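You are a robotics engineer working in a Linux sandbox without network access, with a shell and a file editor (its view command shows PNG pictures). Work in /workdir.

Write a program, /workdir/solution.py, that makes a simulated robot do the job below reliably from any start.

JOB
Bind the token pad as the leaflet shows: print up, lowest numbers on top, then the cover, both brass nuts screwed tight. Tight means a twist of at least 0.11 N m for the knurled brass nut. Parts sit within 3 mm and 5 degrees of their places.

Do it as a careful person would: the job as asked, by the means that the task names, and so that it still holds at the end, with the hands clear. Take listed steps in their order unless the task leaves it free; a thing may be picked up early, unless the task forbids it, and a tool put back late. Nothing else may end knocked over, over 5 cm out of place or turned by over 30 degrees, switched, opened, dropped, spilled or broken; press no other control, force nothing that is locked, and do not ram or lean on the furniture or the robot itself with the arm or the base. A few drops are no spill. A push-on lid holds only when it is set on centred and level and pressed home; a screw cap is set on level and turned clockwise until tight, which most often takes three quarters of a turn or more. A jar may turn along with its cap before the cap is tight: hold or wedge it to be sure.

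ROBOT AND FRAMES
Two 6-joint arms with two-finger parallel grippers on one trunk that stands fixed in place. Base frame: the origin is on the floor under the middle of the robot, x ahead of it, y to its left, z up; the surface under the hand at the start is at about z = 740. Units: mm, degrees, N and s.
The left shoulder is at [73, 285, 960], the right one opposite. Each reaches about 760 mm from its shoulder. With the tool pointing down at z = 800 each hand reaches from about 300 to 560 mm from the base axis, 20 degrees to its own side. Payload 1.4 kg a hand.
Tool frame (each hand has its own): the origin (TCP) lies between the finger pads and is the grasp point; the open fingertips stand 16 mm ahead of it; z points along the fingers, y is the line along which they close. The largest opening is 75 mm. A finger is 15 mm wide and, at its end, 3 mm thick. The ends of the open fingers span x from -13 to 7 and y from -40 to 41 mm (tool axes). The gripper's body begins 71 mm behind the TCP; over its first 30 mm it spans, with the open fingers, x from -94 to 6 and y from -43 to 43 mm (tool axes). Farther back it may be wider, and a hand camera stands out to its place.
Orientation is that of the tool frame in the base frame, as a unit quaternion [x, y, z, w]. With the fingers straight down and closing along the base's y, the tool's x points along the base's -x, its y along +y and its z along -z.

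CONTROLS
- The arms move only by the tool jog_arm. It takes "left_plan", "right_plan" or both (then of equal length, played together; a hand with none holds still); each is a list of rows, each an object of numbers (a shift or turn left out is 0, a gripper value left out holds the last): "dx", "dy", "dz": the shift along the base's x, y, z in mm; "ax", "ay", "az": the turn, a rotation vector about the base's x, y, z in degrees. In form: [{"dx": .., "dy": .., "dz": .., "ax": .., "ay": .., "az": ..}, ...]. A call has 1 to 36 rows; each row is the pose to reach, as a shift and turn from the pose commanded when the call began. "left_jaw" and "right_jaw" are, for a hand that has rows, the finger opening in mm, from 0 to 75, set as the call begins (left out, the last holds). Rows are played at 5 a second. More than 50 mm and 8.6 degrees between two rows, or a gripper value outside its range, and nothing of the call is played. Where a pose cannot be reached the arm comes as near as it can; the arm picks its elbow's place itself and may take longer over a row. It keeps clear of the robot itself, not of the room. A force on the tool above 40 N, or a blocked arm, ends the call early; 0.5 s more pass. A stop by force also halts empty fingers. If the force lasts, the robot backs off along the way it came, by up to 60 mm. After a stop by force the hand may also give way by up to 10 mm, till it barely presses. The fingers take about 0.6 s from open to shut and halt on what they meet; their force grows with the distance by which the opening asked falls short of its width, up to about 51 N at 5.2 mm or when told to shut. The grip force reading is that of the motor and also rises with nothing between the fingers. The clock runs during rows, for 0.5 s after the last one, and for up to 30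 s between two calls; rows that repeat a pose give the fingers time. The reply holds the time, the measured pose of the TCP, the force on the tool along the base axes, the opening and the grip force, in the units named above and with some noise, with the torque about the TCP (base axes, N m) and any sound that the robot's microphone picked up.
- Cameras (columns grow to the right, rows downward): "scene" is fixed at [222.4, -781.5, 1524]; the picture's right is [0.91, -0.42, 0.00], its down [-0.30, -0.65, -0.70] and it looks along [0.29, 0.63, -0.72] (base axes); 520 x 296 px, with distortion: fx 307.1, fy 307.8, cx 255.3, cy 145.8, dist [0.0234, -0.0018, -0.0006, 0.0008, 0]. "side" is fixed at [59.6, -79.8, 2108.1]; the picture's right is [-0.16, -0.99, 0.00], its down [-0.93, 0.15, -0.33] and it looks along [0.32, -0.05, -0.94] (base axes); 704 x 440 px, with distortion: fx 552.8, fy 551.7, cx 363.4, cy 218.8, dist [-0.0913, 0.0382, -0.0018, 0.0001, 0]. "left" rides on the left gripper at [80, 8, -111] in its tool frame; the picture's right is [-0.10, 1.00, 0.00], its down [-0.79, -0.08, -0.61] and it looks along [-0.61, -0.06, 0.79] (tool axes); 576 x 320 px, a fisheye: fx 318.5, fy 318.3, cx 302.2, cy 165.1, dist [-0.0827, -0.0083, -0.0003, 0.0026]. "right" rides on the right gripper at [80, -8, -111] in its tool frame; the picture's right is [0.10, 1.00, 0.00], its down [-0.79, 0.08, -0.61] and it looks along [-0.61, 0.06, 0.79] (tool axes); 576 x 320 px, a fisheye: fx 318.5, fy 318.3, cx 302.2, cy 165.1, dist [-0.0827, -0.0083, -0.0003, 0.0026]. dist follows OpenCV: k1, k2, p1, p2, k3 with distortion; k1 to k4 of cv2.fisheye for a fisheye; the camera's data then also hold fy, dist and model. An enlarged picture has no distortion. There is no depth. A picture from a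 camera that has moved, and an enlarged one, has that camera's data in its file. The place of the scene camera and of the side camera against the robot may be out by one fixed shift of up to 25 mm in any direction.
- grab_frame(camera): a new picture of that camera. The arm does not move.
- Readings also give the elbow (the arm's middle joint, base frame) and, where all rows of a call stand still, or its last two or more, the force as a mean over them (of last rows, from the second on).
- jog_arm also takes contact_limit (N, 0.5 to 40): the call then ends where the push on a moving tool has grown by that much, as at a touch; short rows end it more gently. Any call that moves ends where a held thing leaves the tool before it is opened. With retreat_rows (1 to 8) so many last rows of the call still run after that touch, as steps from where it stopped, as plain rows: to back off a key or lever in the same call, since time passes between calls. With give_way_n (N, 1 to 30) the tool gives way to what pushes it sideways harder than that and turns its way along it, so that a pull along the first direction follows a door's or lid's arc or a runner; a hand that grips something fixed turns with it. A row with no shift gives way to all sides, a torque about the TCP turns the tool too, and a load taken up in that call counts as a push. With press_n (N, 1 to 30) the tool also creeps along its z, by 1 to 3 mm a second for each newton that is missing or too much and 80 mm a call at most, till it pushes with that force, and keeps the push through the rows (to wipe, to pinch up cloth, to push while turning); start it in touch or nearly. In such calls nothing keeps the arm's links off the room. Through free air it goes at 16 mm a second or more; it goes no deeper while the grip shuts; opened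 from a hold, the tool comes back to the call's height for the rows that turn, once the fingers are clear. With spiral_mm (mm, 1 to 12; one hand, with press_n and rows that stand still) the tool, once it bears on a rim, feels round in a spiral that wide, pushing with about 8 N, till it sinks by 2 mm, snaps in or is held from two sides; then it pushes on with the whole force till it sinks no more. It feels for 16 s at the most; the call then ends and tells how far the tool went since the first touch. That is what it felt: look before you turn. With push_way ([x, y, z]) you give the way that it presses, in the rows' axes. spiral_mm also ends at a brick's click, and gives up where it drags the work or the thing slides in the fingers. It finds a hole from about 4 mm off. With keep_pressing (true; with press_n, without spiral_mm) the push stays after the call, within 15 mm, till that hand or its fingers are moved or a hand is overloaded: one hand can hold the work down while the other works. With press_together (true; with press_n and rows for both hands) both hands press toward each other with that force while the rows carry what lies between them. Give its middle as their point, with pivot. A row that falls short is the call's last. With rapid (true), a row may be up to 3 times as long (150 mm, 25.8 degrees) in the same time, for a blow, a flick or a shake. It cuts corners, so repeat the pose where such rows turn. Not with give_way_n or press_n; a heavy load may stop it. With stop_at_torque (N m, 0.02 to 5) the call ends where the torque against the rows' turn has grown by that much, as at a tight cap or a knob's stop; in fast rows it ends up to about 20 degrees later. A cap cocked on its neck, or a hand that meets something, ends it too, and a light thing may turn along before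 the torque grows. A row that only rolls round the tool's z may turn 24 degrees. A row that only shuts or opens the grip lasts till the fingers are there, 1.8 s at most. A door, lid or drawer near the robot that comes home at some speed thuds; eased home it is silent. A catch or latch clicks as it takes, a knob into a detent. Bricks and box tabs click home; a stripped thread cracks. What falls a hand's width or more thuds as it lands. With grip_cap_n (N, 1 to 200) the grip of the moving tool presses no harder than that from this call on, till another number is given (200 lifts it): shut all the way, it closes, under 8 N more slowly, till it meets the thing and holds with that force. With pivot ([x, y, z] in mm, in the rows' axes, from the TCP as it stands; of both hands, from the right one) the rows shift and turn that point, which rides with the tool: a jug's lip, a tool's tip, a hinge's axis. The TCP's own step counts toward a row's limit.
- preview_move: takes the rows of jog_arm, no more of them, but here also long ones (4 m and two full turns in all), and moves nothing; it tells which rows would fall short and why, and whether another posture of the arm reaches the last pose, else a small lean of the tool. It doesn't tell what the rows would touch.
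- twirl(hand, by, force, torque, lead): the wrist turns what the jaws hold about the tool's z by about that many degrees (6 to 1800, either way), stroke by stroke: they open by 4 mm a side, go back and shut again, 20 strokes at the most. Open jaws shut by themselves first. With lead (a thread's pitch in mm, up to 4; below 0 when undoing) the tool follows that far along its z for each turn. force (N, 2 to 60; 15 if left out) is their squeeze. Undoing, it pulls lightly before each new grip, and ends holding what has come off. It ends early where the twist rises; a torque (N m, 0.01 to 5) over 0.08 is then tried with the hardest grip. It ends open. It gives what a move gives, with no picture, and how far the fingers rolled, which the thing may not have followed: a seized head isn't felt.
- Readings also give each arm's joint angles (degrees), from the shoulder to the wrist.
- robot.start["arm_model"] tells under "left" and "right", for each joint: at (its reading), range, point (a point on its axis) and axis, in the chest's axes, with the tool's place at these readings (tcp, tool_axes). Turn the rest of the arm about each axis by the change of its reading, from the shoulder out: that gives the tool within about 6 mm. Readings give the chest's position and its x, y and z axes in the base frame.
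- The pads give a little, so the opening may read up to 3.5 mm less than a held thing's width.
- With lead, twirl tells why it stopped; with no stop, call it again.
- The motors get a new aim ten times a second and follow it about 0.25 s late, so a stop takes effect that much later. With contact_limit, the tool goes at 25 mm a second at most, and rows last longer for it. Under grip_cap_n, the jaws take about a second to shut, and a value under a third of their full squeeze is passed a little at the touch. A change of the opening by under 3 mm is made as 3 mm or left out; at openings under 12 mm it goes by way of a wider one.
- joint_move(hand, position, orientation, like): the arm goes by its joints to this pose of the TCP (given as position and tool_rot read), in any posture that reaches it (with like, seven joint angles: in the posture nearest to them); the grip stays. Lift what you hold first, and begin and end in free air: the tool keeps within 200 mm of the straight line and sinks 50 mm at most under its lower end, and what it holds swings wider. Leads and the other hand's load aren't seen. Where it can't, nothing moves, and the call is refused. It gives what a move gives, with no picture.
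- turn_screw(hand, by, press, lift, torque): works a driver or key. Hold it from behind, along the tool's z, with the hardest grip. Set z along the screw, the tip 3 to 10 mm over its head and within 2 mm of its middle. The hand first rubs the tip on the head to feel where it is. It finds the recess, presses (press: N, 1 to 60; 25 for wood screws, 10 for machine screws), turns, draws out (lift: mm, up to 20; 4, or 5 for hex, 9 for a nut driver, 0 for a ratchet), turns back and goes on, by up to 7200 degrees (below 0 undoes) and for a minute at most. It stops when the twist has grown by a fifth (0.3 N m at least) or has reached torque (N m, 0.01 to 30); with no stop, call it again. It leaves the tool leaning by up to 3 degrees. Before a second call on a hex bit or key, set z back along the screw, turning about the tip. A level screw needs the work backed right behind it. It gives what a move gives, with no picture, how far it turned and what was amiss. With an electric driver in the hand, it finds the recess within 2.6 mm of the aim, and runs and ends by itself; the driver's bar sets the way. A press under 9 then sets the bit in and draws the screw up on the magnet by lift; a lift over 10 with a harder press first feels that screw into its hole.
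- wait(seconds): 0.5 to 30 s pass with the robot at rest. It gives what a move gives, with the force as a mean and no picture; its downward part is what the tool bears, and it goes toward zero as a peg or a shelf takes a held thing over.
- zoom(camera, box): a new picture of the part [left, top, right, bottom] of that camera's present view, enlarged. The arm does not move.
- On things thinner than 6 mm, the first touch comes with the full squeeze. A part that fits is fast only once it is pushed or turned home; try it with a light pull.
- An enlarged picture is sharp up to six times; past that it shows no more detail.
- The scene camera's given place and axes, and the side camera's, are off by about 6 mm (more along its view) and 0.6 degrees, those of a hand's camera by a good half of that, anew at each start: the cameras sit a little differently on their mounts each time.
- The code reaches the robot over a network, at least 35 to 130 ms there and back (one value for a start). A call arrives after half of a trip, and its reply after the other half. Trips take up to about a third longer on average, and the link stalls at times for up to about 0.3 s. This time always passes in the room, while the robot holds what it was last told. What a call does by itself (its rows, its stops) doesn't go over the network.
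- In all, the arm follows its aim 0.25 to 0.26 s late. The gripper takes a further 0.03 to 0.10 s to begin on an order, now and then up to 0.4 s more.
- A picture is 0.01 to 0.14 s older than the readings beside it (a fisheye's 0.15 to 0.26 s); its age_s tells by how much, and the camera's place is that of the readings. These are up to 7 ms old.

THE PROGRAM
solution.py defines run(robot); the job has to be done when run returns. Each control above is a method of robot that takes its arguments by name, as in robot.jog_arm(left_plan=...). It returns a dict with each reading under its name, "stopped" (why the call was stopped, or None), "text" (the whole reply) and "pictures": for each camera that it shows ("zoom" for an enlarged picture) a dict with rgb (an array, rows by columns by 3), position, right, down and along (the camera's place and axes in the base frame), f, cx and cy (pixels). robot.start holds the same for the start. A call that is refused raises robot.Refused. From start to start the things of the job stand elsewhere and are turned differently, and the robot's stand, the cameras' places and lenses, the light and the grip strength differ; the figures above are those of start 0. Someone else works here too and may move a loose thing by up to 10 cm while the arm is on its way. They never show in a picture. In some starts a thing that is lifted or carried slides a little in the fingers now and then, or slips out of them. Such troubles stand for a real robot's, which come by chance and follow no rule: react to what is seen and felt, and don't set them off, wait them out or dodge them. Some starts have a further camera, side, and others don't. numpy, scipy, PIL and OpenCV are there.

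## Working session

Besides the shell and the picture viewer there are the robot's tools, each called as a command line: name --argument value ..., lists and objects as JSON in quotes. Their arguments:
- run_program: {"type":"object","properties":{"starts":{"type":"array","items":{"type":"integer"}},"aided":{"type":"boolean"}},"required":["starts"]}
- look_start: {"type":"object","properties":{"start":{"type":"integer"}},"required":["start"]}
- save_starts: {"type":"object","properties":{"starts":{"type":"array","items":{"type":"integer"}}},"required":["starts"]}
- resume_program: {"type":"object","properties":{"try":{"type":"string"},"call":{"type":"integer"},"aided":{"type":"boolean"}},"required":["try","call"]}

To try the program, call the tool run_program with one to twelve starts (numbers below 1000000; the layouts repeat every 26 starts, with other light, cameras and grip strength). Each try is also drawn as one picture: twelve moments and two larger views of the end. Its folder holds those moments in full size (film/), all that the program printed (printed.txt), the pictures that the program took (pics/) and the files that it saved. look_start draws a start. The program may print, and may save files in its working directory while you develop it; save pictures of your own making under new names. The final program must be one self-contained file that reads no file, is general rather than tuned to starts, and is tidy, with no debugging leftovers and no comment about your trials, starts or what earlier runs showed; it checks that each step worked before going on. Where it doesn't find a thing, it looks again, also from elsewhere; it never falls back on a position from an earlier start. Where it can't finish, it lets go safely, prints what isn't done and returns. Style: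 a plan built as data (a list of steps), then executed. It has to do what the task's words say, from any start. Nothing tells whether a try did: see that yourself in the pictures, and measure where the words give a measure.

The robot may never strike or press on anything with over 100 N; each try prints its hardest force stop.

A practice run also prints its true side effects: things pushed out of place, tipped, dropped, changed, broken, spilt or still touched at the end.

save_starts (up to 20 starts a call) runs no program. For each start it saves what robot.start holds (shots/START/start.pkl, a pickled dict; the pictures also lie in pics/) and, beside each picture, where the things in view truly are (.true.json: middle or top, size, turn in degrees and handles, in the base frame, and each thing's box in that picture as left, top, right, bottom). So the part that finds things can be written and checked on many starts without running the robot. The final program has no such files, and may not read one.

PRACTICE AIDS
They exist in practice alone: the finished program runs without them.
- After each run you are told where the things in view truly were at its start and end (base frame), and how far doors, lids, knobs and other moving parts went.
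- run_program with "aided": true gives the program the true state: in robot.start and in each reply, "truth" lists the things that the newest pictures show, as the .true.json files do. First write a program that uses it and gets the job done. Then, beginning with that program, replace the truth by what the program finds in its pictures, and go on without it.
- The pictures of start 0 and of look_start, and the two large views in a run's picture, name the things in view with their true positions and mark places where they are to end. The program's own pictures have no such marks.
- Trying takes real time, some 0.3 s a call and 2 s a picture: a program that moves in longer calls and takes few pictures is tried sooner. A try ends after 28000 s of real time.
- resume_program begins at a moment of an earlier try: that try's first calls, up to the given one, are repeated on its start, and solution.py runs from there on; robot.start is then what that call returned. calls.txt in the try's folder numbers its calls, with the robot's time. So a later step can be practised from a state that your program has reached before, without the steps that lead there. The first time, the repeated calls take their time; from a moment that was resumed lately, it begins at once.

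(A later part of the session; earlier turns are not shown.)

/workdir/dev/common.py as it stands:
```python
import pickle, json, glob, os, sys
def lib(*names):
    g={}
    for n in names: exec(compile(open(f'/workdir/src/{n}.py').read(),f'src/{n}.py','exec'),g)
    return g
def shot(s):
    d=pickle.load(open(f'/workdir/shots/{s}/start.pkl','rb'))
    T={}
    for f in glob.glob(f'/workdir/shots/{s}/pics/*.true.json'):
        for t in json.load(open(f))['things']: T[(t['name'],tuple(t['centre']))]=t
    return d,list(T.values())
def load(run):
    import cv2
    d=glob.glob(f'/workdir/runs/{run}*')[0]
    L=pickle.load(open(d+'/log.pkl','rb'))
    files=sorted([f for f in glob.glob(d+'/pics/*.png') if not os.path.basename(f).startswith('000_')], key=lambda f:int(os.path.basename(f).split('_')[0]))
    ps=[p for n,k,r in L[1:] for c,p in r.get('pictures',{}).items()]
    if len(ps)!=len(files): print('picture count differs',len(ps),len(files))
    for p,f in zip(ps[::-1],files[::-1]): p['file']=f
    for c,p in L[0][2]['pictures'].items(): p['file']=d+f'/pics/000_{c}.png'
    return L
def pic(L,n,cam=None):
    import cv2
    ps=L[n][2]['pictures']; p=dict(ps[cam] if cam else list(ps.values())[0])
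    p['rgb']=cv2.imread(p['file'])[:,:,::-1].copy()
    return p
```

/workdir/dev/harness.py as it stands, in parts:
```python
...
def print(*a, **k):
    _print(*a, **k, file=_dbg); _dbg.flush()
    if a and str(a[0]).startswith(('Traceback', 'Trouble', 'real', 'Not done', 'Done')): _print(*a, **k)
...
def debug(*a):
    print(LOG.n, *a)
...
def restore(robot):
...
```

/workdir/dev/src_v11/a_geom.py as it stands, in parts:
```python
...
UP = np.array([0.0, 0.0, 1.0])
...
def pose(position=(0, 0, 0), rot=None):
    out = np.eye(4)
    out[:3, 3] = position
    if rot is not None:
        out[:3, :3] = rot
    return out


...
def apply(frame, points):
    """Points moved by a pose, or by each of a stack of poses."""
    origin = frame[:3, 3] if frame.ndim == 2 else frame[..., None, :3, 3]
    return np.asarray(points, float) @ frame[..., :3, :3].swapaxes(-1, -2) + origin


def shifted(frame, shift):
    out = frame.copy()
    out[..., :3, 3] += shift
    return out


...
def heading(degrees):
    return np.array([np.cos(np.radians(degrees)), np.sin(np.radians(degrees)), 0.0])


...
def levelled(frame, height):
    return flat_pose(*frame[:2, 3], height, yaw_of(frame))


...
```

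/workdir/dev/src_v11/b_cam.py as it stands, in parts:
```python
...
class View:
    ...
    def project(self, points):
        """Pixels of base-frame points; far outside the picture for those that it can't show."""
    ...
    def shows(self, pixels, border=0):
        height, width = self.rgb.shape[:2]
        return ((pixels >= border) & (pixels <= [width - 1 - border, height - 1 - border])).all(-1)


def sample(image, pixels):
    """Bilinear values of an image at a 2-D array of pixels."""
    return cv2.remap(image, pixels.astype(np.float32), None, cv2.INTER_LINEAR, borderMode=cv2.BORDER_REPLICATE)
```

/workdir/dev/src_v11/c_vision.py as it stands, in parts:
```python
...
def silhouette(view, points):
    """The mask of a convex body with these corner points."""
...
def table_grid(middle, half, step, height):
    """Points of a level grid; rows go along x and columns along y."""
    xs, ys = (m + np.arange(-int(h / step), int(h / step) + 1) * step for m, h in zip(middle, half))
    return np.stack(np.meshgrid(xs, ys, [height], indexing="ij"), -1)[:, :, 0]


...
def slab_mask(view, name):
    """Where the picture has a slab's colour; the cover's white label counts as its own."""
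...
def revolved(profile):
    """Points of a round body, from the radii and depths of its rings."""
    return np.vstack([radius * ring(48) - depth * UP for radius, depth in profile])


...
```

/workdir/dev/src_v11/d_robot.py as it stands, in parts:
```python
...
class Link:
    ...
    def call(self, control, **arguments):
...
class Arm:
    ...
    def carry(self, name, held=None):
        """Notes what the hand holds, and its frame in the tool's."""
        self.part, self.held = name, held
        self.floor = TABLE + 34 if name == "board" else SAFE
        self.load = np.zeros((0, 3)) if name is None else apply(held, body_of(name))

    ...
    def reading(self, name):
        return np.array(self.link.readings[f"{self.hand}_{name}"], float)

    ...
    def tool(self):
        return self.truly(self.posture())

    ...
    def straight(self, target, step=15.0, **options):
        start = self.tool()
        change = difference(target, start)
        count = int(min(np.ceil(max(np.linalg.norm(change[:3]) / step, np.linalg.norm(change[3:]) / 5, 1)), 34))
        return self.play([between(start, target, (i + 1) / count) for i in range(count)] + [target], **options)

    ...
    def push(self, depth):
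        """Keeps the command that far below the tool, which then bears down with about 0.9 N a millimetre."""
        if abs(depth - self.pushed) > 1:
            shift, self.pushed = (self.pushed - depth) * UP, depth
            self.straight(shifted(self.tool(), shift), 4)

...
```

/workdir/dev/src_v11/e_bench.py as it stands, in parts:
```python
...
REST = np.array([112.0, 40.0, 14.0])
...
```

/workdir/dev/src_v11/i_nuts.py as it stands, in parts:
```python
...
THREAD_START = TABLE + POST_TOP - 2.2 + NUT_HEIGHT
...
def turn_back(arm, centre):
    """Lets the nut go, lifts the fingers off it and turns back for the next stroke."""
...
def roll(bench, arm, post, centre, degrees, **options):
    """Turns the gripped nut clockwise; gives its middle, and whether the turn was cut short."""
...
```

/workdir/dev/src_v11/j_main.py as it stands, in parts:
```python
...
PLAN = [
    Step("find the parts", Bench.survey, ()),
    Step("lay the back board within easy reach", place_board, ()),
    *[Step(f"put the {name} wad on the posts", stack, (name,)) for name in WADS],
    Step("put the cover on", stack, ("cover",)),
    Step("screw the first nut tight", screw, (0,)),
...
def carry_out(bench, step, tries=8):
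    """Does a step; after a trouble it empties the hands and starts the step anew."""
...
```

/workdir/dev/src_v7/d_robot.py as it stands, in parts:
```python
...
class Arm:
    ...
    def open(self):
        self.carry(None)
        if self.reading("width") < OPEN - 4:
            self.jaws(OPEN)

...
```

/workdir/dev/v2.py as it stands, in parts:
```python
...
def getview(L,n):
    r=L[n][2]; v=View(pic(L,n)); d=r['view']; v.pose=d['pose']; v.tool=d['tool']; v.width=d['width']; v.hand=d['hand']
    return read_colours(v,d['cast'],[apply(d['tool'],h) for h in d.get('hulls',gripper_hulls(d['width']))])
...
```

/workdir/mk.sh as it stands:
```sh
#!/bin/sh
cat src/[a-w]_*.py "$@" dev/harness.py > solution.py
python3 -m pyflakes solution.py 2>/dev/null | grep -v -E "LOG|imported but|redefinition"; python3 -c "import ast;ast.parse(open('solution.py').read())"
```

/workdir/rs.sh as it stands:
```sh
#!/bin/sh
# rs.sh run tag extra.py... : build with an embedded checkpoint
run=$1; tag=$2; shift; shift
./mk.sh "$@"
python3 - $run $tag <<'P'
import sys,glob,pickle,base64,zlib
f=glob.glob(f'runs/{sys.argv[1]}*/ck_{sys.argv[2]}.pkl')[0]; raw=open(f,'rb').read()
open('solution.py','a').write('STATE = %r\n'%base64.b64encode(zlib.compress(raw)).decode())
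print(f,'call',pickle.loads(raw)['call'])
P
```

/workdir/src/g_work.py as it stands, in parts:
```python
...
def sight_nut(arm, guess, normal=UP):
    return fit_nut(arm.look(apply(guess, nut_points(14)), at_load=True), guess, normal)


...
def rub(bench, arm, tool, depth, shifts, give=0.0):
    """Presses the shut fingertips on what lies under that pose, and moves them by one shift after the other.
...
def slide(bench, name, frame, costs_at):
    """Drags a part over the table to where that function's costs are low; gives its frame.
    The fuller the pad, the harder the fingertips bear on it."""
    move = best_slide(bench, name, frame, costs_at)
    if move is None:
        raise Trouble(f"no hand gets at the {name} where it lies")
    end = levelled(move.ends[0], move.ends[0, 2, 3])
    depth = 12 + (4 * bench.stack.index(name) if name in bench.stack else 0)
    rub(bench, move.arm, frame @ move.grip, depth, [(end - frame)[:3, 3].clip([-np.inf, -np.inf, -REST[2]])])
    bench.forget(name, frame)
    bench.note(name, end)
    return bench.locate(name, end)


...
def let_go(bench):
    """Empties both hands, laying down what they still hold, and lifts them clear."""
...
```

```bash
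cd /workdir && grep -v -E "stance|round" runs/076_start104/dbg.txt | cut -c1-200
```

```text
5 TRUTH [('knurle', [648.0, 178.0, 745.0], 0), ('knurle', [707.0, -555.0, 745.0], 0)]
5 slide nut right 109 grip [ 0.84 -0.31 11.63] 55 by [-42.29  15.39   0.  ] [200. 200.]
8 from raised [ 706.4  -557.19  751.  ]
12 from near [ 706.34 -557.77  751.  ]
14 above [ 0.59 -0.83  5.1   0.14  0.04  0.19] [-4.2  1.   1.6]
17 rub [ 2.64 -0.48 -3.99 -0.29 -0.87  0.14] [-8.8  2.2  4.5]
21 TRUTH [('knurle', [648.0, 178.0, 745.0], 0), ('knurle', [708.0, -556.0, 746.0], 0)]
22 drag [-42.29  15.39   0.  ] [-42.88  14.35   1.79] [ 2.8 -0.5 -0.2]
25 TRUTH [('knurle', [648.0, 178.0, 745.0], 0), ('knurle', [670.0, -544.0, 745.0], 0)]
real 25 calls 25
```

```bash
cd /workdir && python3 - <<'P'
from dev.sub import sub
sub('src/g_work.py',
("""    rub(bench, move.arm, frame @ move.grip, depth, [(end - frame)[:3, 3].clip([-np.inf, -np.inf, -REST[2]])])
""","""    drop = min(frame[2, 3] - end[2, 3], REST[2])
    rub(bench, move.arm, frame @ move.grip, depth, [np.append((end - frame)[:2, 3], -drop)])
"""))
P
cat > dev/x33.py <<'P'

def run(robot):
    b = restore(robot)
    let_go(b)
    for step in PLAN[FIRST:]:
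        if not carry_out(b, step, 4): break
P
echo "FIRST = 7" > /tmp/f.py; ./rs.sh 073_start104 cover6 dev/x33.py /tmp/f.py
```

```text
runs/073_start104/ck_cover6.pkl call 515
```

resume_program --try "072_start104" --call 455

```text
start 104: the program ran to its end; ended at 1995 s after 640 calls; force stops 0; side effects: none; picture: runs/077_start104/film.png
truly, at the start (base frame, mm): back board middle [491.0, -178.0, 767.0], turned -77.0 degrees; blue token wad middle [608.0, 23.0, 745.0], turned -124.0 degrees; green token wad middle [320.0, -291.0, 745.0], turned 174.0 degrees; yellow token wad middle [329.0, -62.0, 745.0], turned 60.0 degrees; pink token wad middle [480.0, -463.0, 745.0], turned -11.0 degrees; red pad cover middle [601.0, -179.0, 755.0], turned -84.0 degrees; knurled brass nut middle [648.0, 178.0, 745.0], turned -53.0 degrees; knurled brass nut middle [663.0, -483.0, 745.0], turned 33.0 degrees
truly, at the end (base frame, mm): back board middle [467.0, -164.0, 767.0], turned 109.0 degrees; blue token wad middle [467.0, -165.0, 749.0], turned 109.0 degrees; green token wad middle [467.0, -165.0, 759.0], turned 110.0 degrees; yellow token wad middle [467.0, -165.0, 769.0], turned 110.0 degrees; pink token wad middle [467.0, -165.0, 779.0], turned 110.0 degrees; red pad cover middle [467.0, -165.0, 785.0], turned 110.0 degrees; knurled brass nut middle [468.0, -219.0, 792.0], turned -122.0 degrees; knurled brass nut middle [433.0, -121.0, 792.0], turned 71.0 degrees; cover rest middle [601.0, -179.0, 747.0], turned -85.0 degrees
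Trouble: the fingers have missed the nut
Trouble: the nut isn't where it was
real 1448 calls 640
```

```bash
cd /workdir && grep -v -E "stance [0-9.]+ [0-9.]+$|round|stroke|regrip|settle| cal " runs/077_start104/dbg.txt | cut -c1-170 | head -40
```

```text
3 fit cover True [0.96 0.5  0.66 1.   0.31 0.38] [ 464.56 -171.97  787.01] 120.25 tilt 0.12 [0.7  1.   0.11]
9 slide nut right 109 grip [ 0.84 -0.31 11.63] 55 by [-42.29  15.39   0.  ] [62.24 34.75]
13 rub [ 3.13 -1.21 -4.19 -0.34 -0.97  0.03] [-2.8  1.9  1.5]
15 drag [-42.29  15.39  -0.  ] [-48.89  16.55   2.45] [ 1.8 -1.   0.1]
22 move nut False right 52 grip [-6.36  5.33  7.87] 320 52 to [ 520. -360.  751.] 0 stance 0
29 at grasp [-1.49  0.09 -3.31 -0.06  0.49  0.18] [-3.3  0.6  1.3]
30 shut [-1.4  -0.32 -3.31  0.13  0.41  0.27] 20.5 50.7
37 inhand [-0.34  0.51 -0.07  0.02  0.05  0.04]
40 inhand [ 0.66  2.05 -0.17  0.    0.   -0.  ]
42 lowered [ 0.42 -0.02 -0.7   0.04  0.06  0.07] [-2.6  0.3  0.1]
47 move nut True right 1 grip [0.  0.  8.5] 200 0 to [ 476.07 -225.46  806.  ] 80 stance 0
57 at grasp [-0.39  0.26 -1.93 -0.02  0.22  0.2 ] [ 5.3 -2.2 -0.5]
58 shut [-0.59  0.67 -3.22 -0.04  0.06  0.04] 20.5 51.2
64 inhand [ 0.08  0.1  -0.12  0.    0.   -0.  ]
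68 inhand [ 0.09  0.42  0.13  0.   -0.   -0.  ]
78 inhand [-0.48 -0.48 -1.63  0.06  0.22  0.16]
83 inhand [ 0.12  0.42  0.65 -0.   -0.   -0.  ]
84 RESULT nut [ 0.24 -0.56  1.6 ] [2.3 1.  5.2]
Trouble: the fingers have missed the nut
108 fit cover True [1.   0.58 0.86 1.   0.62 0.56] [ 464.52 -170.43  786.7 ] 121.07 tilt 0.23 [0.7  1.   0.11]
114 travel miss [-1.   -0.87 -6.66 -0.04  0.63 -0.04]
128 move nut False left 43 grip [-6.36  0.    8.76] 360 45 to [400.  30. 751.] -100 stance 0
135 at grasp [ 0.65 -1.35 -1.36 -0.15  0.01  0.05] [ 3.1 -1.1  1.3]
136 shut [ 1.62 -1.85 -1.34 -0.25 -0.25  0.  ] 20.5 50.6
142 inhand [-0.08 -0.14 -0.19 -0.   -0.    0.  ]
145 inhand [-0.21 -0.13 -0.06 -0.   -0.    0.  ]
147 lowered [ 0.07 -0.01  0.49 -0.12 -0.26  0.08] [0.1 1.  1.1]
148 sink 2.5 [-0.1 -0.1 -0.1] [-0.7  0.7  0.6]
149 sink 2.5 [ 0.1  0.  -0.1] [0.5 0.7 3.3]
154 move nut True right 2 grip [0.  0.  8.5] 120 0 to [ 476.8  -223.75  806.  ] 160 stance 0
163 at grasp [ 1.36  1.94  1.08  0.14 -0.14  0.19] [0.1 0.2 0.9]
164 shut [ 1.28  2.01 -1.23  0.19 -0.04  0.08] 20.5 51.1
170 inhand [-0.17  0.18 -0.07 -0.   -0.   -0.  ]
173 inhand [-0.   -0.02 -0.25  0.09 -0.24 -0.  ]
181 inhand [-0.08  0.22 -0.05 -0.    0.    0.  ]
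182 RESULT nut [ 0.06 -0.74  3.29] [-3.6 -1.1  1.3]
301 tighten 5.53 torque -0.04 gap 4.9 19.4 [-1.2  0.8 22.6] [ 475.91 -221.39  804.4 ] 58
302 tighten 5.55 torque 0.03 gap 4.7 19.4 [-2.8  0.6 21.6] [ 476.   -221.46  804.35] 58
304 tighten 5.58 torque -0.05 gap 4.2 19.4 [-7.4 -1.1 22. ] [ 476.65 -221.43  803.84] 63
305 tighten 5.61 torque -0.01 gap 4.3 19.4 [-2.  -0.4 22.3] [ 476.77 -221.31  803.87] 63
```

```bash
cd /workdir && awk '($1>=64 && $1<=128) || /Trouble/' runs/077_start104/dbg.txt | grep -v " cal " | cut -c1-170 | head -50; awk '($1>=330)' runs/077_start104/dbg.txt | grep -E "move|slide|nudge|RESULT|Trouble|drag" | cut -c1-170; cd dev; python3 v2.py 077_start104 4 0.55 1.3 66-112
```

```text
64 round [ 517.55 -364.21  829.44] tilt 0.65 score 0.92 found 0.49 err 0.043
64 inhand [ 0.08  0.1  -0.12  0.    0.   -0.  ]
68 round [ 486.38 -216.96  824.93] tilt 0.36 score 0.85 found 0.71 err 0.038
68 inhand [ 0.09  0.42  0.13  0.   -0.   -0.  ]
69 round [ 475.28 -225.71  795.  ] tilt 0.0 score 0.95 found 1.0 err 0.095
70 settle True [ 0.7  -0.95  1.95]
71 settle True [ 0.07  0.85 -0.91]
72 settle False [-0.84  0.14 -0.23]
73 settle False [0.86 0.24 0.58]
74 settle False [-0.43 -0.56  0.09]
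75 settle False [-0.22  0.05 -1.5 ]
78 round [ 474.51 -226.93  808.18] tilt 0.15 score 0.84 found 0.74 err 0.055
78 inhand [-0.48 -0.48 -1.63  0.06  0.22  0.16]
79 settle True [0.89 0.42 1.35]
80 settle False [-0.21  0.42  1.55]
81 settle False [ 0.4   0.11 -0.25]
83 round [ 475.62 -227.22  812.24] tilt 0.05 score 0.86 found 0.69 err 0.048
83 inhand [ 0.12  0.42  0.65 -0.   -0.   -0.  ]
84 RESULT nut [ 0.24 -0.56  1.6 ] [2.3 1.  5.2]
86 stroke 156 0.43 [ 480.37 -225.11  803.37] 810.7 19.4 [3.  0.1 6. ] [-0.03  0.07  0.04]
91 round [ 482.82 -226.46  794.5 ] tilt 0.0 score 0.81 found 0.71 err 0.229
94 regrip [ 2.73 -6.36  0.  ] [ 0.17 -1.16 -0.09] 19.4
96 stroke 181 0.93 [ 478.3  -240.53  802.87] 814.0 19.4 [ 1.1 -2.3  7.2] [-0.05  0.    0.08]
101 round [ 479.15 -240.39  799.53] tilt 0.0 score 0.69 found 0.85 err 0.057
103 regrip [ 1.26 -1.47  0.  ] [1.9  1.2  2.65] 0.0
Trouble: the fingers have missed the nut
108 fit cover True [1.   0.58 0.86 1.   0.62 0.56] [ 464.52 -170.43  786.7 ] 121.07 tilt 0.23 [0.7  1.   0.11]
112 stance 0.0 0.0
114 travel miss [-1.   -0.87 -6.66 -0.04  0.63 -0.04]
117 stance 0.0 0.0
122 stance 0.0 0.0
128 stance 0.93 0
128 round [649.18 177.42 749.9 ] tilt 0.0 score 0.93 found 1.0 err 0.09
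128 move nut False left 43 grip [-6.36  0.    8.76] 360 45 to [400.  30. 751.] -100 stance 0
Trouble: the nut isn't where it was
Trouble: the fingers have missed the nut
386 move nut True right 0 grip [0.  0.  8.5] 280 0 to [ 430.25 -132.4   806.  ] 180 stance 0
Trouble: the nut isn't where it was
398 nudge right [ 444.22 -269.24  757.9 ] [ 0.87 -0.5  -0.  ]
403 drag [ 20.78 -12.    -0.  ] [ 22.67 -13.41  -1.76] [-6.2  1.6  1.9]
408 nudge right [ 452.04 -272.79  757.92] [ 0.87 -0.5   0.  ]
413 drag [ 20.78 -12.     0.  ] [ 24.45 -14.21  -1.33] [-1.   0.   0.6]
418 move nut True right 0 grip [0.  0.  8.5] 240 0 to [ 430.1  -132.43  806.  ] 60 stance 0
446 RESULT nut [-0.03  0.16  1.57] [-1.2 -0.6  3.5]
picture count differs 97 98
```

View /workdir/dev/t.png

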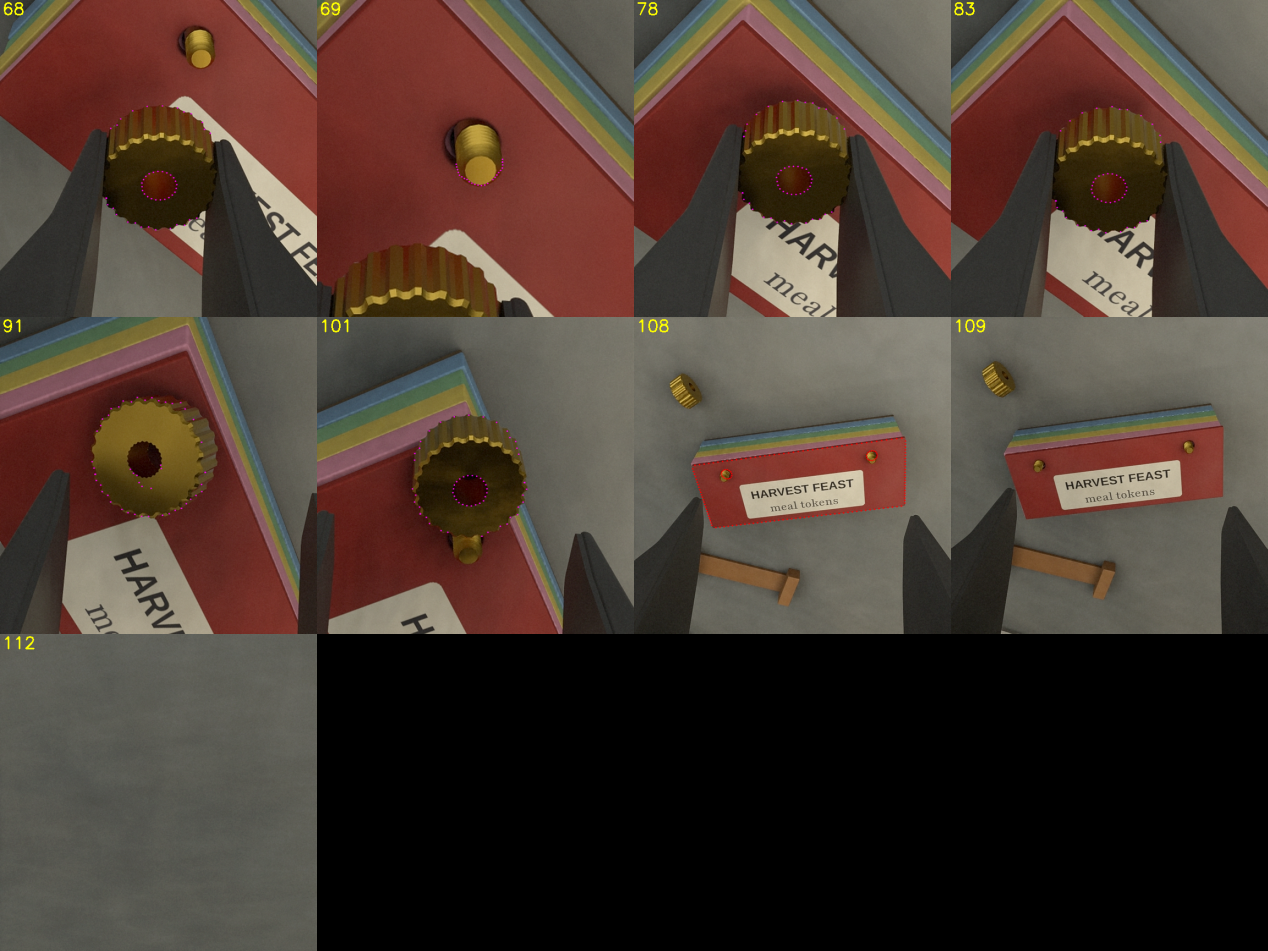

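```bash
cd /workdir && python3 - <<'P'
import glob,re,numpy as np
np.set_printoptions(suppress=True,precision=2,linewidth=160)
rows=[]
fl=lambda l:[float(x) for x in re.findall(r'-?\d+\.\d*',l)]
for f in sorted(glob.glob('runs/0[4-7]*/dbg.txt')):
    L=open(f).read().splitlines()
    for i,l in enumerate(L):
        if 'RESULT nut' in l and i+1<len(L) and ' stroke ' in L[i+1]:
            v=fl(l); s=fl(L[i+1])
            post=[fl(x)[:3] for x in L[max(i-40,0):i] if ' round ' in x and ' 795.  ]' in x]
            if not post: continue
            post=np.array(post[-1]); c0=post[:2]-v[:2]
            bad=any('Trouble' in x for x in L[i+1:i+9])
            st=[fl(x) for x in L[i+1:i+12] if ' stroke ' in x]
            rows.append((f.split('/')[1],v[2],np.array(s[1:3])-post[:2],s[4],bad,v[5],s[8]))
D=np.array([np.linalg.norm(r[2]) for r in rows]); print(len(rows),np.percentile(D,[25,50,75,90,95,100]))
for r in sorted(rows,key=lambda r:-np.linalg.norm(r[2]))[:12]: print(r)
print(np.mean([r[2] for r in rows],0))
P
grep -l spiral dev/*.py
```

```text
102 [0.78 1.21 1.72 2.23 2.75 5.13]
('077_start104', 1.6, array([5.09, 0.6 ]), 810.7, True, 5.2, 6.0)
('040_start41', 2.2, array([0.26, 3.6 ]), 810.6, False, 3.6, 4.4)
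('040_start29', 3.43, array([2.75, 1.45]), 809.8, False, 2.9, 3.6)
('055_start52', 2.5, array([1.25, 2.67]), 811.7, False, 3.2, 5.0)
('047_start49', 1.81, array([1.93, 2.07]), 812.2, False, 3.0, 5.6)
('070_start89', 3.48, array([1.29, 2.44]), 807.5, False, 2.3, 5.2)
('047_start48', 3.13, array([-0.7 ,  2.54]), 807.8, False, 4.0, 5.3)
('073_start104', 1.5, array([0.51, 2.34]), 810.6, True, 3.1, 7.0)
('070_start81', 1.57, array([ 2.39, -0.07]), 811.1, False, 5.1, 4.4)
('047_start49', 3.09, array([1.21, 1.97]), 811.0, False, 2.6, 4.7)
('055_start57', 2.36, array([-0.48,  2.18]), 808.2, False, 3.9, 7.7)
('064_start63', 2.58, array([1.01, 1.98]), 807.3, False, 2.4, 4.2)
[0.38 0.75]
```

```bash
cd /workdir && cat > dev/x34.py <<'P'

def run(robot):
    b = restore(robot)
    arm = b.arms[1]; arm.carry(None); arm.pushed = 6
    def state(tag):
        r = b.link.call('wait', seconds=0.5)
        debug(tag, arm.tool()[:3, 3], arm.reading('wrist_force'), arm.reading('width'))
    state('start')
    t0 = arm.tool()
    r = b.link.call('jog_arm', right_plan=[{'dz': 0}] * 3, press_n=5, spiral_mm=3)
    debug(r['stopped'], r['text'][:600])
    state('after')
    nut = sight_nut(arm, shifted(levelled(arm.tool(), 0), 804 * UP))
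    centre = np.array([*nut[:2, 3], THREAD_START])
    arm.pushed = 8
    b.turns = [0, 0]
    arm.push(11)
    centre, stopped = roll(b, arm, 1, centre, 156, stop_at_torque=0.14)
    state('stroke')
    turn_back(arm, centre)
    sight_nut(arm, pose(centre))
P
./rs.sh 073_start104 first7 dev/x34.py
```

```text
runs/073_start104/ck_first7.pkl call 762
```

resume_program --try "073_start104" --call 831

```text
start 104: the program ran to its end; ended at 1470 s after 12 calls; force stops 0; side effects: none; picture: runs/078_start104/film.png
truly, at the start (base frame, mm): back board middle [491.0, -178.0, 767.0], turned -77.0 degrees; blue token wad middle [608.0, 23.0, 745.0], turned -124.0 degrees; green token wad middle [320.0, -291.0, 745.0], turned 174.0 degrees; yellow token wad middle [329.0, -62.0, 745.0], turned 60.0 degrees; pink token wad middle [480.0, -463.0, 745.0], turned -11.0 degrees; red pad cover middle [601.0, -179.0, 755.0], turned -84.0 degrees; knurled brass nut middle [648.0, 178.0, 745.0], turned -53.0 degrees; knurled brass nut middle [663.0, -483.0, 745.0], turned 33.0 degrees
truly, at the end (base frame, mm): back board middle [470.0, -174.0, 767.0], turned 111.0 degrees; blue token wad middle [471.0, -175.0, 749.0], turned 111.0 degrees; green token wad middle [471.0, -175.0, 759.0], turned 111.0 degrees; yellow token wad middle [471.0, -175.0, 769.0], turned 111.0 degrees; pink token wad middle [471.0, -175.0, 779.0], turned 111.0 degrees; red pad cover middle [471.0, -174.0, 785.0], turned 111.0 degrees; knurled brass nut middle [371.0, -145.0, 750.0], turned -147.0 degrees; knurled brass nut middle [473.0, -229.0, 792.0], turned -26.0 degrees; cover rest middle [601.0, -179.0, 747.0], turned -85.0 degrees; leaflet middle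 [816.0, -121.0, 873.0], turned -94.0 degrees
real 53 calls 12
```

```bash
cd /workdir && cut -c1-400 runs/078_start104/dbg.txt
```

```text
1 start [ 436.44 -136.12  810.87] [0.3 0.2 4.8] 19.4
2 None time: 1449.6
left_position: [373.1, 409.7, 999.4]
left_tool_rot: [-0.17, 0.971, 0.029, 0.163]
left_wrist_force: [1.5, 0.2, 0.1]
left_mean force: [1.14, 0.88, 0.84]
left_moment: [-0.05, -0.01, 0.03]
left_width: 74.9
left_grip_force: 0.1
left_joint angles: [-19.2, 5.0, 0.0, 94.7, 61.2, 90.3, 0.5]
left_elbow: [101.1, 314.0, 1223.0]
right_position: [433.7, -137.3, 809.9]
right_tool_rot: [-0.647, 0.762, -0.014, 0.017]
right_wrist_force: [3.2, 1.1, 6.8]
right_mean force: [-0.07, 0.24, 7.24]
right_moment: [0.0, 0.05, 0.06]
right_width: 19.4
right_grip_force: 51.6
right_joint angles: [28.9, 41.6, 0.0,
3 after [ 434.69 -134.34  810.04] [-0.4 -0.2  7.8] 19.4
5 round [ 434.99 -132.84  804.74] tilt 0.0 score 0.73 found 0.58 err 0.095
8 stroke [ 430.75 -127.11  810.28] [ 0.3 -1.   9. ] 19.4
real 53 calls 12
```

```bash
cd /workdir && sed -n '/^def fit_slab/,/^def facing/p' src/c_vision.py | head -70; sed -n '/^def revolved/,$p' src/c_vision.py | head -150
```

```text
def fit_slab(view, name, guess, leeway=(40, 40, 15, 6, 6, 20), reach=24, holes=True):
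    leeway, frame = np.array(leeway, float), guess
    mask = slab_mask(view, name)
    for span in [r for r in (48, 24, 24, 12, 8, 4) if r <= reach]:
        eye = apply(inverse(frame), view.pose[:3, 3])
        points, outward, _ = slab_outline(THICKNESS[name], eye, True)
        pixels, normals = image_normals(view, frame, points, outward)
        offsets, found = mask_edges(view, mask, pixels, normals, span)
        targets = pixels + normals * offsets[:, None]
        frame = adjust(view, frame, points[found], normals[found], targets[found], guess, leeway,
                       max(span / 2, 1.5))[0]
    for tolerance in (2.0, 1.0, 0.6):
        outline = slab_outline(THICKNESS[name], frame[:3, 3], False)
        if holes and name != "board":
            outline = [np.concatenate(pair) for pair in zip(outline, hole_outline())]
        points, outward, edge = outline
        pixels, normals = image_normals(view, frame, points, outward)
        offsets, found = colour_edges(view, pixels, normals)
        found &= sample(mask, (pixels - 4 * normals)[None])[0] > 0.5
        targets = pixels + normals * offsets[:, None]
        frame, errors, covariance = adjust(view, frame, points[found], normals[found], targets[found], guess,
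                                           leeway, tolerance)
    support = np.bincount(edge[found][abs(errors) < 0.8], minlength=6) / np.maximum(np.bincount(edge, minlength=6), 1)
    return Fit(frame, support, covariance)


def search_slab(view, name, height, middle=(480, -50), half=(370, 640), step=4.0):
    """The level places that explain a slab's colour, best first, each with the share of the slab that shows."""
    grid = table_grid(middle, half, step, height)
    pixels = view.project(grid)
    seen = view.shows(pixels) & (sample(view.free, pixels) > 0)
    hsv = sample(view.hsv, pixels.round())
    own = (sample(slab_mask(view, name), pixels) > 0.5) & seen
    if own.sum() * step ** 2 < 1500:
        return []
    bare = seen & ~own & (hsv[..., 2] > 0.6) & (hsv[..., 2] < 1.35)
    paper = seen & ~own & (hsv[..., 2] > 1.35) & (hsv[..., 1] < 0.22)
    inside, around = own.astype(np.float32) - bare, 0.7 * (own | paper).astype(np.float32)
    span = np.arange(-int(95 / step), int(95 / step) + 1) * step
    yaws, scores = np.arange(0, 180, 5), []
    for yaw in yaws:
        along, across = (abs(span[:, None] * d[0] + span * d[1]) for d in (heading(yaw), heading(yaw + 90)))
        beyond = np.maximum(along - LENGTH / 2, across - WIDTH / 2)
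        body = np.clip(0.5 - beyond / step, 0, 1).astype(np.float32)
        band = ((beyond > 5) & (beyond < 16)).astype(np.float32)
        scores.append((cv2.filter2D(inside, -1, body, borderType=cv2.BORDER_CONSTANT)
                       - cv2.filter2D(around, -1, band, borderType=cv2.BORDER_CONSTANT)) / body.sum())
    best, score, places = np.argmax(scores, 0), np.max(scores, 0), []
    while len(places) < 3 and score.max() > 0.3:
        peak = np.unravel_index(score.argmax(), score.shape)
        places.append((flat_pose(*grid[peak], yaws[best[peak]]), float(score[peak])))
        score[np.linalg.norm(grid - grid[peak], axis=2) < 90] = 0
    return places


def search_blob(view, name, height, middle):
    """The level place of the largest patch of a slab's colour near there, whatever its shape; or None."""
    grid = table_grid(middle, (130, 130), 2.0, height)
    pixels = view.project(grid)
    own = (sample(slab_mask(view, name) * view.free, pixels) > 0.5) & view.shows(pixels)
    if own.sum() < 300:
        return None
    labels = cv2.connectedComponents(own.astype(np.uint8))[1]
    points = grid[labels == np.bincount(labels[own]).argmax()]
    along = np.linalg.eigh(np.cov(points.T))[1][:, -1]
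    return flat_pose(*points.mean(0), np.degrees(np.arctan2(along[1], along[0])))


def print_share(view, frame):
    """How much of a slab's upper face is printed on."""
def revolved(profile):
    """Points of a round body, from the radii and depths of its rings."""
    return np.vstack([radius * ring(48) - depth * UP for radius, depth in profile])


def round_outline(view, frame, profile, shafted):
    """The body's outermost points for all directions of the picture, but for those toward its shaft."""
    points, normals = revolved(profile), ring(48)[:, :2]
    if shafted:
        top, below = view.project(apply(frame, [[0, 0, 0], [0, 0, -10]]))
        normals = normals[normals @ unit(below - top) < 0.1]
    pixels = view.project(apply(frame, points))
    outermost = (pixels @ normals.T).argmax(0)
    return points[outermost], pixels[outermost], normals


def pixels_per_mm(view, frame):
    return np.linalg.norm(np.subtract(*view.project([frame[:3, 3], frame[:3, 3] + view.pose[:3, 0]])))


def match_round(view, brass, guess, profile, shafted=False):
    """How well a round body, set like the guess, matches a map of brass at best; and its frame there."""
    centred = copy.copy(view)
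    centred.centre = view.centre - view.project(guess[:3, 3]) + np.array(brass.shape[::-1]) // 2
    body = silhouette(centred, apply(guess, revolved(profile)))
    band = silhouette(centred, apply(guess, revolved([(r + 2.5, d + 2 * e) for r, d in profile for e in (-1, 1)])))
    if shafted:
        band &= ~silhouette(centred, apply(guess, revolved([(POST_RADIUS + 0.7, 3), (POST_RADIUS + 0.7, 50)])))
    band &= ~body
    pattern = (body / max(body.sum(), 1) - band / max(band.sum(), 1)).astype(np.float32)
    score = cv2.filter2D(brass, -1, pattern, borderType=cv2.BORDER_CONSTANT)
    ray = view.ray(np.array(np.unravel_index(score.argmax(), score.shape)[::-1]))
    return score.max(), pose(view.pose[:3, 3] + ray * (guess[2, 3] - view.pose[2, 3]) / ray[2], guess[:3, :3])


def fit_round(view, brass, guess, profile, leeway, shafted=False):
    """The frame (middle of the top) of a round body in a map of brass, or None where it doesn't show."""
    leeway, scale = np.array(leeway, float), pixels_per_mm(view, guess)
    score, frame = match_round(view, brass, guess, profile, shafted)
    if score < 0.35:
        return None
    for reach in (2.0, 1.0, 0.6, 0.4):
        points, pixels, normals = round_outline(view, frame, profile, shafted)
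        offsets, found = mask_edges(view, brass, pixels, normals, int(reach * scale) + 2, 0.25)
        if not shafted and reach < 1:
            rim = NUT_BORE * ring(24)
            at, inward = image_normals(view, frame, rim, -ring(24))
            shift, seen = colour_edges(view, at, inward, 0.8 * scale)
            points, pixels, normals = np.vstack([points, rim]), np.vstack([pixels, at]), np.vstack([normals, inward])
            offsets, found = np.append(offsets, shift), np.append(found, seen)
        targets = pixels + normals * offsets[:, None]
        frame, errors, _ = adjust(view, frame, points[found], normals[found], targets[found], guess, leeway,
                                  0.3 * reach * scale)
    debug_round(view, frame, targets[found], score, found.mean(), errors / scale)
    tolerance, share = (0.3, 0.5) if shafted else (0.45, 0.33)
    return frame if (abs(errors) < tolerance * scale).sum() > share * len(points) else None


def fit_post(view, guess):
    """The frame of a post's head near the guess, or None. Yellow paper round it is taken off the map of brass,
    and glare on its top is filled in."""
    brass = brassiness(view)
    around = sample(brass, view.project(apply(guess, [radius * ring(48) for radius in (6, 8, 10)])))
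    ground = min(np.percentile(around, 65), 0.6)
    disc = cv2.getStructuringElement(cv2.MORPH_ELLIPSE, (2 * int(2.4 * pixels_per_mm(view, guess)) + 1,) * 2)
    brass = cv2.morphologyEx(np.maximum(brass - ground, 0) / (1 - ground), cv2.MORPH_CLOSE, disc)
    return fit_round(view, brass, guess, POST_PROFILE, (10, 10, 0.01, 0.01, 0.01, 0.01), shafted=True)


def fit_nut(view, guess, normal=UP):
    """The frame of a nut near the guess, or None. Its size tells its distance but roughly, so it is moved
    along the line of sight toward the plane with that normal in which the guess lies."""
    frame = fit_round(view, nut_map(view), guess, NUT_PROFILE, (30, 30, 10, 0.05, 0.05, 0.05))
    if frame is None or abs(frame[2, 3] - guess[2, 3]) > 14:
        return None
    sight = frame[:3, 3] - view.pose[:3, 3]
    slope, gap = unit(sight) @ normal, (guess - frame)[:3, 3] @ normal
    return shifted(frame, unit(sight) * gap * slope / (slope ** 2 + 35 ** 2 / (sight @ sight)))


def fit_loose_nut(view, guess):
    """The same for a nut that may also stand on its rim. On the cover only its face looks like brass."""
    brass = nut_map(view)
    score, place = match_round(view, brass, guess, NUT_PROFILE)
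    score = max(score, match_round(view, brass, guess, NUT_PROFILE[:2])[0])
    rims = [place @ pose(rot=turn(heading(yaw), 90)) @ pose(NUT_HEIGHT / 2 * UP) for yaw in range(0, 180, 15)]
    scores = [match_round(view, brass, rim, NUT_PROFILE)[0] for rim in rims] if score < 0.8 else [0]
    debug('stance', round(score, 2), round(max(scores), 2))
    return fit_nut(view, rims[np.argmax(scores)] if max(scores) > max(score + 0.08, 0.6) else guess)


def search_pad(view, pad):
    """The rough frames of the nuts on the pad, loose or on its posts."""
    grid = apply(pad, table_grid((0, 0), (LENGTH / 2 + 14, WIDTH / 2 + 14), 1.0, NUT_HEIGHT + 2))
    radii = np.hypot(*np.mgrid[-10:11, -10:11])
    face = ((radii > 4) & (radii < 10)).astype(np.float32)
    score = cv2.filter2D(sample(nut_map(view), view.project(grid)), -1, face / face.sum())
    nuts = []
    while score.max() > 0.45:
        peak = grid[np.unravel_index(score.argmax(), score.shape)]
        nuts.append(pose(peak))
        score[np.linalg.norm(grid - peak, axis=2) < 21] = 0
    return nuts


def facing(view, name, frame):
    """The frame or its half turn, whichever has the holes or posts on its +y side, and how clear that is."""
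    scores = []
    for side in (frame, frame @ HALF_TURN):
        if name == "board":
            points = HOLES[:, None] + np.linspace(6, POST_TOP - 5, 16)[:, None] * UP
            pixels = view.project(apply(side, points))
            hsv = sample(view.hsv, pixels.round())
            marks = coloured(hsv, "brass") & (hsv[..., 1] > 0.58)
        else:
            pixels = view.project(apply(side, HOLES[:, None] + np.vstack([ring(6) * 1.0, ring(12) * 2.3])))
            paper = np.median(sample(view.smooth, view.project(apply(side, HOLES[:, None] + ring(24) * 6.5))), 1)
            change = np.linalg.norm(sample(view.smooth, pixels) - paper[:, None], axis=2)
            marks = change > 0.22 * np.linalg.norm(paper, axis=1)[:, None]
        seen = view.shows(pixels) & (sample(view.free, pixels) > 0)
        scores.append((marks & seen).sum() / seen.sum() if seen.sum() > 8 else 0.5)
    return (frame if scores[0] >= scores[1] else frame @ HALF_TURN), abs(scores[0] - scores[1])


def fingertip(view, tip):
    """The pixel of the fingertip that is expected at this frame's origin, or None where it isn't clear."""
    middle, ahead, beside = view.project(apply(tip, [[0, 0, 0], [0, 0, 1], [0, 1, 0]]))
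    across = beside - middle
    onward = across[::-1] * [1, -1]
    onward *= np.sign(onward @ (ahead - middle))
    a, b = np.meshgrid(np.arange(-18, 18, 0.1), np.arange(-22, 14, 0.1))
    pixels = middle + a[..., None] * across + b[..., None] * onward
    value = sample(view.smooth, pixels).max(2)
    dark = (value < (np.percentile(value[:60], 15) + np.percentile(value, 65)) / 2).astype(np.uint8)
    labels = cv2.connectedComponents(cv2.morphologyEx(dark, cv2.MORPH_OPEN, np.ones((5, 5), np.uint8)))[1]
    if not labels[0].any():
        return None
    finger = labels == np.bincount(labels[0][labels[0] > 0]).argmax()
    cap = finger & (b > b[finger].max() - 2.0)
    return pixels[cap].mean(0) if 450 < cap.sum() < 850 else None
```

```bash
cd /workdir/dev && cat > t_shift.py <<'P'
from v2 import *
import re
np.set_printoptions(suppress=True,precision=2,linewidth=160)
fl=lambda l:[float(x) for x in re.findall(r'-?\d+\.\d*',l)]
def plan(v,grid):
    px=v.project(grid); ok=v.shows(px)&(sample(v.free,px)>0)
    red=sample(slab_mask(v,'cover'),px)
    return red,ok
ims=[]
for f in sorted(glob.glob('../runs/0[67]*/dbg.txt')):
    T=open(f).read().splitlines(); run=f.split('/')[2]
    if not any('RESULT nut' in l for l in T): continue
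    L=load(run)
    for i,l in enumerate(T):
        if 'RESULT nut' not in l: continue
        rs=[x for x in T[max(i-40,0):i] if ' round ' in x]
        ps=[x for x in rs if ' 795.  ]' in x]
        n0=int(ps[-1].split()[0]); post=np.array(fl(ps[-1])[:3]); n1=int(rs[-1].split()[0]); nut=np.array(fl(rs[-1])[:3])
        grid=table_grid(post[:2],(50,50),0.25,786.7)
        def P(n,withnut=True):
            v=getview(L,n); r,ok=plan(v,grid)
            F=[x for x in rs if int(x.split()[0])==(n0-1 if n==n0 else n)]
            if F:
                sil=silhouette(v,apply(pose(fl(F[-1])[:3]),revolved([(13,-1),(13,12)])))
                ok&=sample(sil.astype(np.float32),v.project(grid))<0.1
            ok&=np.linalg.norm(grid[...,:2]-post[:2],axis=2)>11
            return r,cv2.erode(ok.astype(np.uint8),np.ones((9,9)))>0
        try: a,oa=P(n0-1); a2,oa2=P(n0); b,ob=P(n1)
        except Exception as e: print(run,e); continue
        a=np.where(oa2,a2,a); oa|=oa2
        best=[]
        for dx in range(-16,17):
            for dy in range(-16,17):
                bb=np.roll(b,(dx,dy),(0,1)); o=oa&np.roll(ob,(dx,dy),(0,1))
                best.append((((a-bb)[o]**2).mean() if o.sum()>500 else 9,dx,dy))
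        e,dx,dy=min(best); sh=(grid[dx+20,dy+20]-grid[20,20])[:2]
        print(run,n0,'z',fl(l)[2],'miss',np.array(fl(l)[:2]),'shift',sh,'true miss',round(np.linalg.norm(np.array(fl(l)[:2])-sh),1),round(e,4),round(np.median([x[0] for x in best]),4), 'BAD' if any('Trouble' in x for x in T[i+1:i+9]) else '')
P
python3 t_shift.py 2>&1 | grep -v differs | sort -k4 -n | cut -c1-130
```

```text
070_start92 544 z 1.13 miss [-0.2   0.69] shift [ 0.5 -1. ] true miss 1.8 0.0014 0.0544 
073_start104 820 z 1.5 miss [-0.36  0.65] shift [ 2.75 -4.  ] true miss 5.6 0.1437 0.2469 BAD
070_start81 702 z 1.57 miss [-0.47 -0.1 ] shift [-0.25 -0.5 ] true miss 0.5 0.0035 0.1173 
077_start104 438 z 1.57 miss [-0.03  0.16] shift [ 3.5 -4. ] true miss 5.5 0.2189 0.2852 
077_start104 69 z 1.6 miss [ 0.24 -0.56] shift [0.5 0. ] true miss 0.6 0.0021 0.0663 BAD
070_start90 452 z 1.81 miss [-0.1  1. ] shift [0.25 0.25] true miss 0.8 0.0009 0.0305 
070_start83 422 z 1.82 miss [-1.21 -0.97] shift [ 0.5 -0.5] true miss 1.8 0.0194 0.1091 
070_start91 663 z 2.05 miss [-0.21 -0.51] shift [ 0.5  -0.25] true miss 0.8 0.0017 0.0466 
070_start87 688 z 2.13 miss [-0.18 -0.46] shift [ 0.25 -0.75] true miss 0.5 0.034 0.0788 
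070_start93 426 z 2.15 miss [-0.67 -0.14] shift [2.25 3.25] true miss 4.5 0.0294 0.0721 
064_start60 440 z 2.16 miss [-0.21 -0.35] shift [-3.5 -4. ] true miss 4.9 0.0364 0.1599 
070_start84 607 z 2.16 miss [-0.69  0.41] shift [ 0.   -0.25] true miss 1.0 0.0019 0.0424 
064_start66 474 z 2.19 miss [-0.18 -0.7 ] shift [ 0.   -0.25] true miss 0.5 0.0009 0.0517 
070_start86 428 z 2.24 miss [-0.14 -0.64] shift [-3.25 -4.  ] true miss 4.6 0.0698 0.1844 
064_start69 464 z 2.29 miss [-0.27 -0.32] shift [0. 0.] true miss 0.4 0.0056 0.1539 
064_start66 684 z 2.32 miss [-0.46  0.13] shift [ 3. -4.] true miss 5.4 0.0364 0.0743 
064_start65 474 z 2.45 miss [ 0.05 -0.55] shift [0. 0.] true miss 0.6 0.0031 0.0717 
073_start97 511 z 2.45 miss [-0.26  0.41] shift [-0.25 -0.25] true miss 0.7 0.0017 0.0509 
073_start97 733 z 2.45 miss [-0.97  0.08] shift [3. 4.] true miss 5.6 0.0486 0.0916 
068_start58 35 z 2.48 miss [-0.45  1.06] shift [-0.5  0. ] true miss 1.1 0.0257 0.0758 
064_start63 759 z 2.58 miss [-1.03 -0.48] shift [1.75 4.  ] true miss 5.3 0.017 0.0834 
070_start91 420 z 2.58 miss [-0.12 -0.59] shift [0. 4.] true miss 4.6 0.0484 0.0961 
064_start61 688 z 2.61 miss [-0.06 -0.66] shift [ 0.25 -0.5 ] true miss 0.3 0.049 0.0818 
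064_start69 687 z 2.63 miss [-0.04  0.52] shift [ 0.25 -0.25] true miss 0.8 1e-04 0.0199 
064_start60 656 z 2.65 miss [-0.26 -0.76] shift [-0.5   0.25] true miss 1.0 0.0019 0.0722 
064_start65 696 z 2.66 miss [-0.06  0.05] shift [-0.25 -0.25] true miss 0.4 0.0013 0.0662 
070_start93 678 z 2.68 miss [-0.14  0.03] shift [ 0.25 -0.25] true miss 0.5 0.0005 0.0545 
064_start68 876 z 2.77 miss [ 0.28 -0.21] shift [ 0.25 -0.25] true miss 0.1 0.0252 0.0758 
073_start104 565 z 2.79 miss [-0.64  0.19] shift [ 0.5 -0.5] true miss 1.3 0.001 0.0534 
070_start85 736 z 2.86 miss [0.72 0.14] shift [0.5  0.25] true miss 0.2 0.0282 0.0718 
070_start82 398 z 2.87 miss [ 0.16 -0.77] shift [-3.75 -4.  ] true miss 5.1 0.0075 0.1438 
064_start67 471 z 2.89 miss [-1.15 -0.04] shift [2.   2.75] true miss 4.2 0.0291 0.0676 
064_start64 666 z 2.94 miss [-0.28 -0.9 ] shift [0. 0.] true miss 0.9 0.0459 0.0819 
070_start84 949 z 2.94 miss [ 1.6  -0.17] shift [4.   2.25] true miss 3.4 0.0387 0.0973 
070_start87 459 z 2.95 miss [-0.32  0.62] shift [0.25 0.  ] true miss 0.8 0.0025 0.0408 
064_start63 498 z 3.0 miss [ 0.69 -0.22] shift [0.5  3.25] true miss 3.5 0.0366 0.0832 
070_start92 791 z 3.03 miss [-1.32 -0.61] shift [-1.75  2.75] true miss 3.4 0.0216 0.0463 
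070_start89 424 z 3.04 miss [ 0.84 -0.16] shift [-4.   1.5] true miss 5.1 0.042 0.0843 
070_start83 732 z 3.05 miss [0.83 0.36] shift [0.5 0. ] true miss 0.5 0.0273 0.1208 
070_start81 476 z 3.1 miss [-0.15 -0.33] shift [ 0.25 -0.25] true miss 0.4 0.0005 0.0369 
064_start67 756 z 3.19 miss [-0.33 -0.46] shift [ 0.25 -0.25] true miss 0.6 0.0007 0.0425 
064_start68 625 z 3.21 miss [-0.28 -0.15] shift [-0.25 -0.5 ] true miss 0.4 0.0016 0.0606 
070_start86 647 z 3.22 miss [-0.65 -0.21] shift [0. 0.] true miss 0.7 0.0017 0.0896 
077_start104 174 z 3.29 miss [ 0.06 -0.74] shift [ 0.5  -0.25] true miss 0.7 0.0023 0.0614 
064_start59 530 z 3.33 miss [-0.32 -0.29] shift [ 0.25 -0.75] true miss 0.7 0.0005 0.0445 
070_start85 488 z 3.33 miss [-0.43 -0.19] shift [ 0.   -0.25] true miss 0.4 0.0009 0.0496 
073_start104 913 z 3.34 miss [-0.69 -0.96] shift [ 2.25 -4.  ] true miss 4.2 0.0287 0.0652 
068_start58 293 z 3.48 miss [-0.45 -0.59] shift [4. 4.] true miss 6.4 0.0383 0.0962 
070_start89 671 z 3.48 miss [-0.85 -0.89] shift [2. 4.] true miss 5.7 0.0288 0.0878 
064_start61 469 z 3.51 miss [ 0.92 -0.77] shift [ 0.5  -0.25] true miss 0.7 0.0486 0.0778 
064_start59 798 z 3.54 miss [-1.32 -1.03] shift [0. 0.] true miss 1.7 0.0415 0.0897 
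070_start82 651 z 3.57 miss [-0.14 -0.12] shift [-0.25  0.  ] true miss 0.2 0.0011 0.0782 
070_start90 713 z 3.58 miss [-0.27 -0.7 ] shift [0.25 0.25] true miss 1.1 0.046 0.0901 
064_start58 1089 z 3.62 miss [ 0.67 -0.04] shift [ 0.5  -0.25] true miss 0.3 0.0075 0.0868 
064_start58 1354 z 3.97 miss [-0.31 -0.15] shift [4. 3.] true miss 5.3 0.0346 0.0974 
064_start64 420 z 4.68 miss [ 0.44 -0.14] shift [-1.    2.25] true miss 2.8 0.035 0.0813 
```

```bash
cd /workdir && python3 - <<'P'
import pickle
L=pickle.load(open('runs/078_start104/log.pkl','rb'))
print([ (n,r.get('time')) for n,k,r in L[:4]]); print(L[2][2]['text'][-700:])
P
cat > dev/x34.py <<'P'

def run(robot):
    b = restore(robot)
    arm = b.arms[1]; arm.carry(None); arm.pushed = 6
    def state(tag):
        debug(tag, arm.tool()[:3, 3], arm.reading('wrist_force'), arm.reading('width'))
    def truth():
        r = robot.grab_frame(camera='right')
        debug('TRUTH', [(t['name'][:6], t['centre'], t['turn'] if 'turn' in t else t.get('yaw')) for t in r['truth'] if 'nut' in t['name'] or 'board' in t['name']])
    state('start'); truth()
    t0 = arm.tool()
    for r in (3, 5, 7):
        for a in range(0, 360, 90):
            arm.straight(shifted(arm.tool(), r * heading(a)), 1.5); state(f'out {r} {a}')
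            arm.straight(shifted(arm.tool(), -r * heading(a)), 1.5)
        state('back'); truth()
P
./rs.sh 073_start104 first7 dev/x34.py
```

```text
[('start', 1431.2), ('wait', 1432.3), ('jog_arm', 1449.6), ('wait', 1450.7)]
03]
left_width: 74.9
left_grip_force: 0.1
left_joint angles: [-19.2, 5.0, 0.0, 94.7, 61.2, 90.3, 0.5]
left_elbow: [101.1, 314.0, 1223.0]
right_position: [433.7, -137.3, 809.9]
right_tool_rot: [-0.647, 0.762, -0.014, 0.017]
right_wrist_force: [3.2, 1.1, 6.8]
right_mean force: [-0.07, 0.24, 7.24]
right_moment: [0.0, 0.05, 0.06]
right_width: 19.4
right_grip_force: 51.6
right_joint angles: [28.9, 41.6, 0.0, 87.3, 48.8, 91.3, -51.8]
right_elbow: [231.0, -205.9, 1157.0]
right joints allow a turn about the tool's z of: [180.0, -60.0]
the right tool went since the first touch: [-0.2, -0.1, 0.1]
chest position: [-0.1, -0.1, 959.9]
chest axes: [[1.0, 0.0, 0.0001], [0.0, 1.0, 0.0], [-0.0001, 0.0, 1.0]]
runs/073_start104/ck_first7.pkl call 762
```

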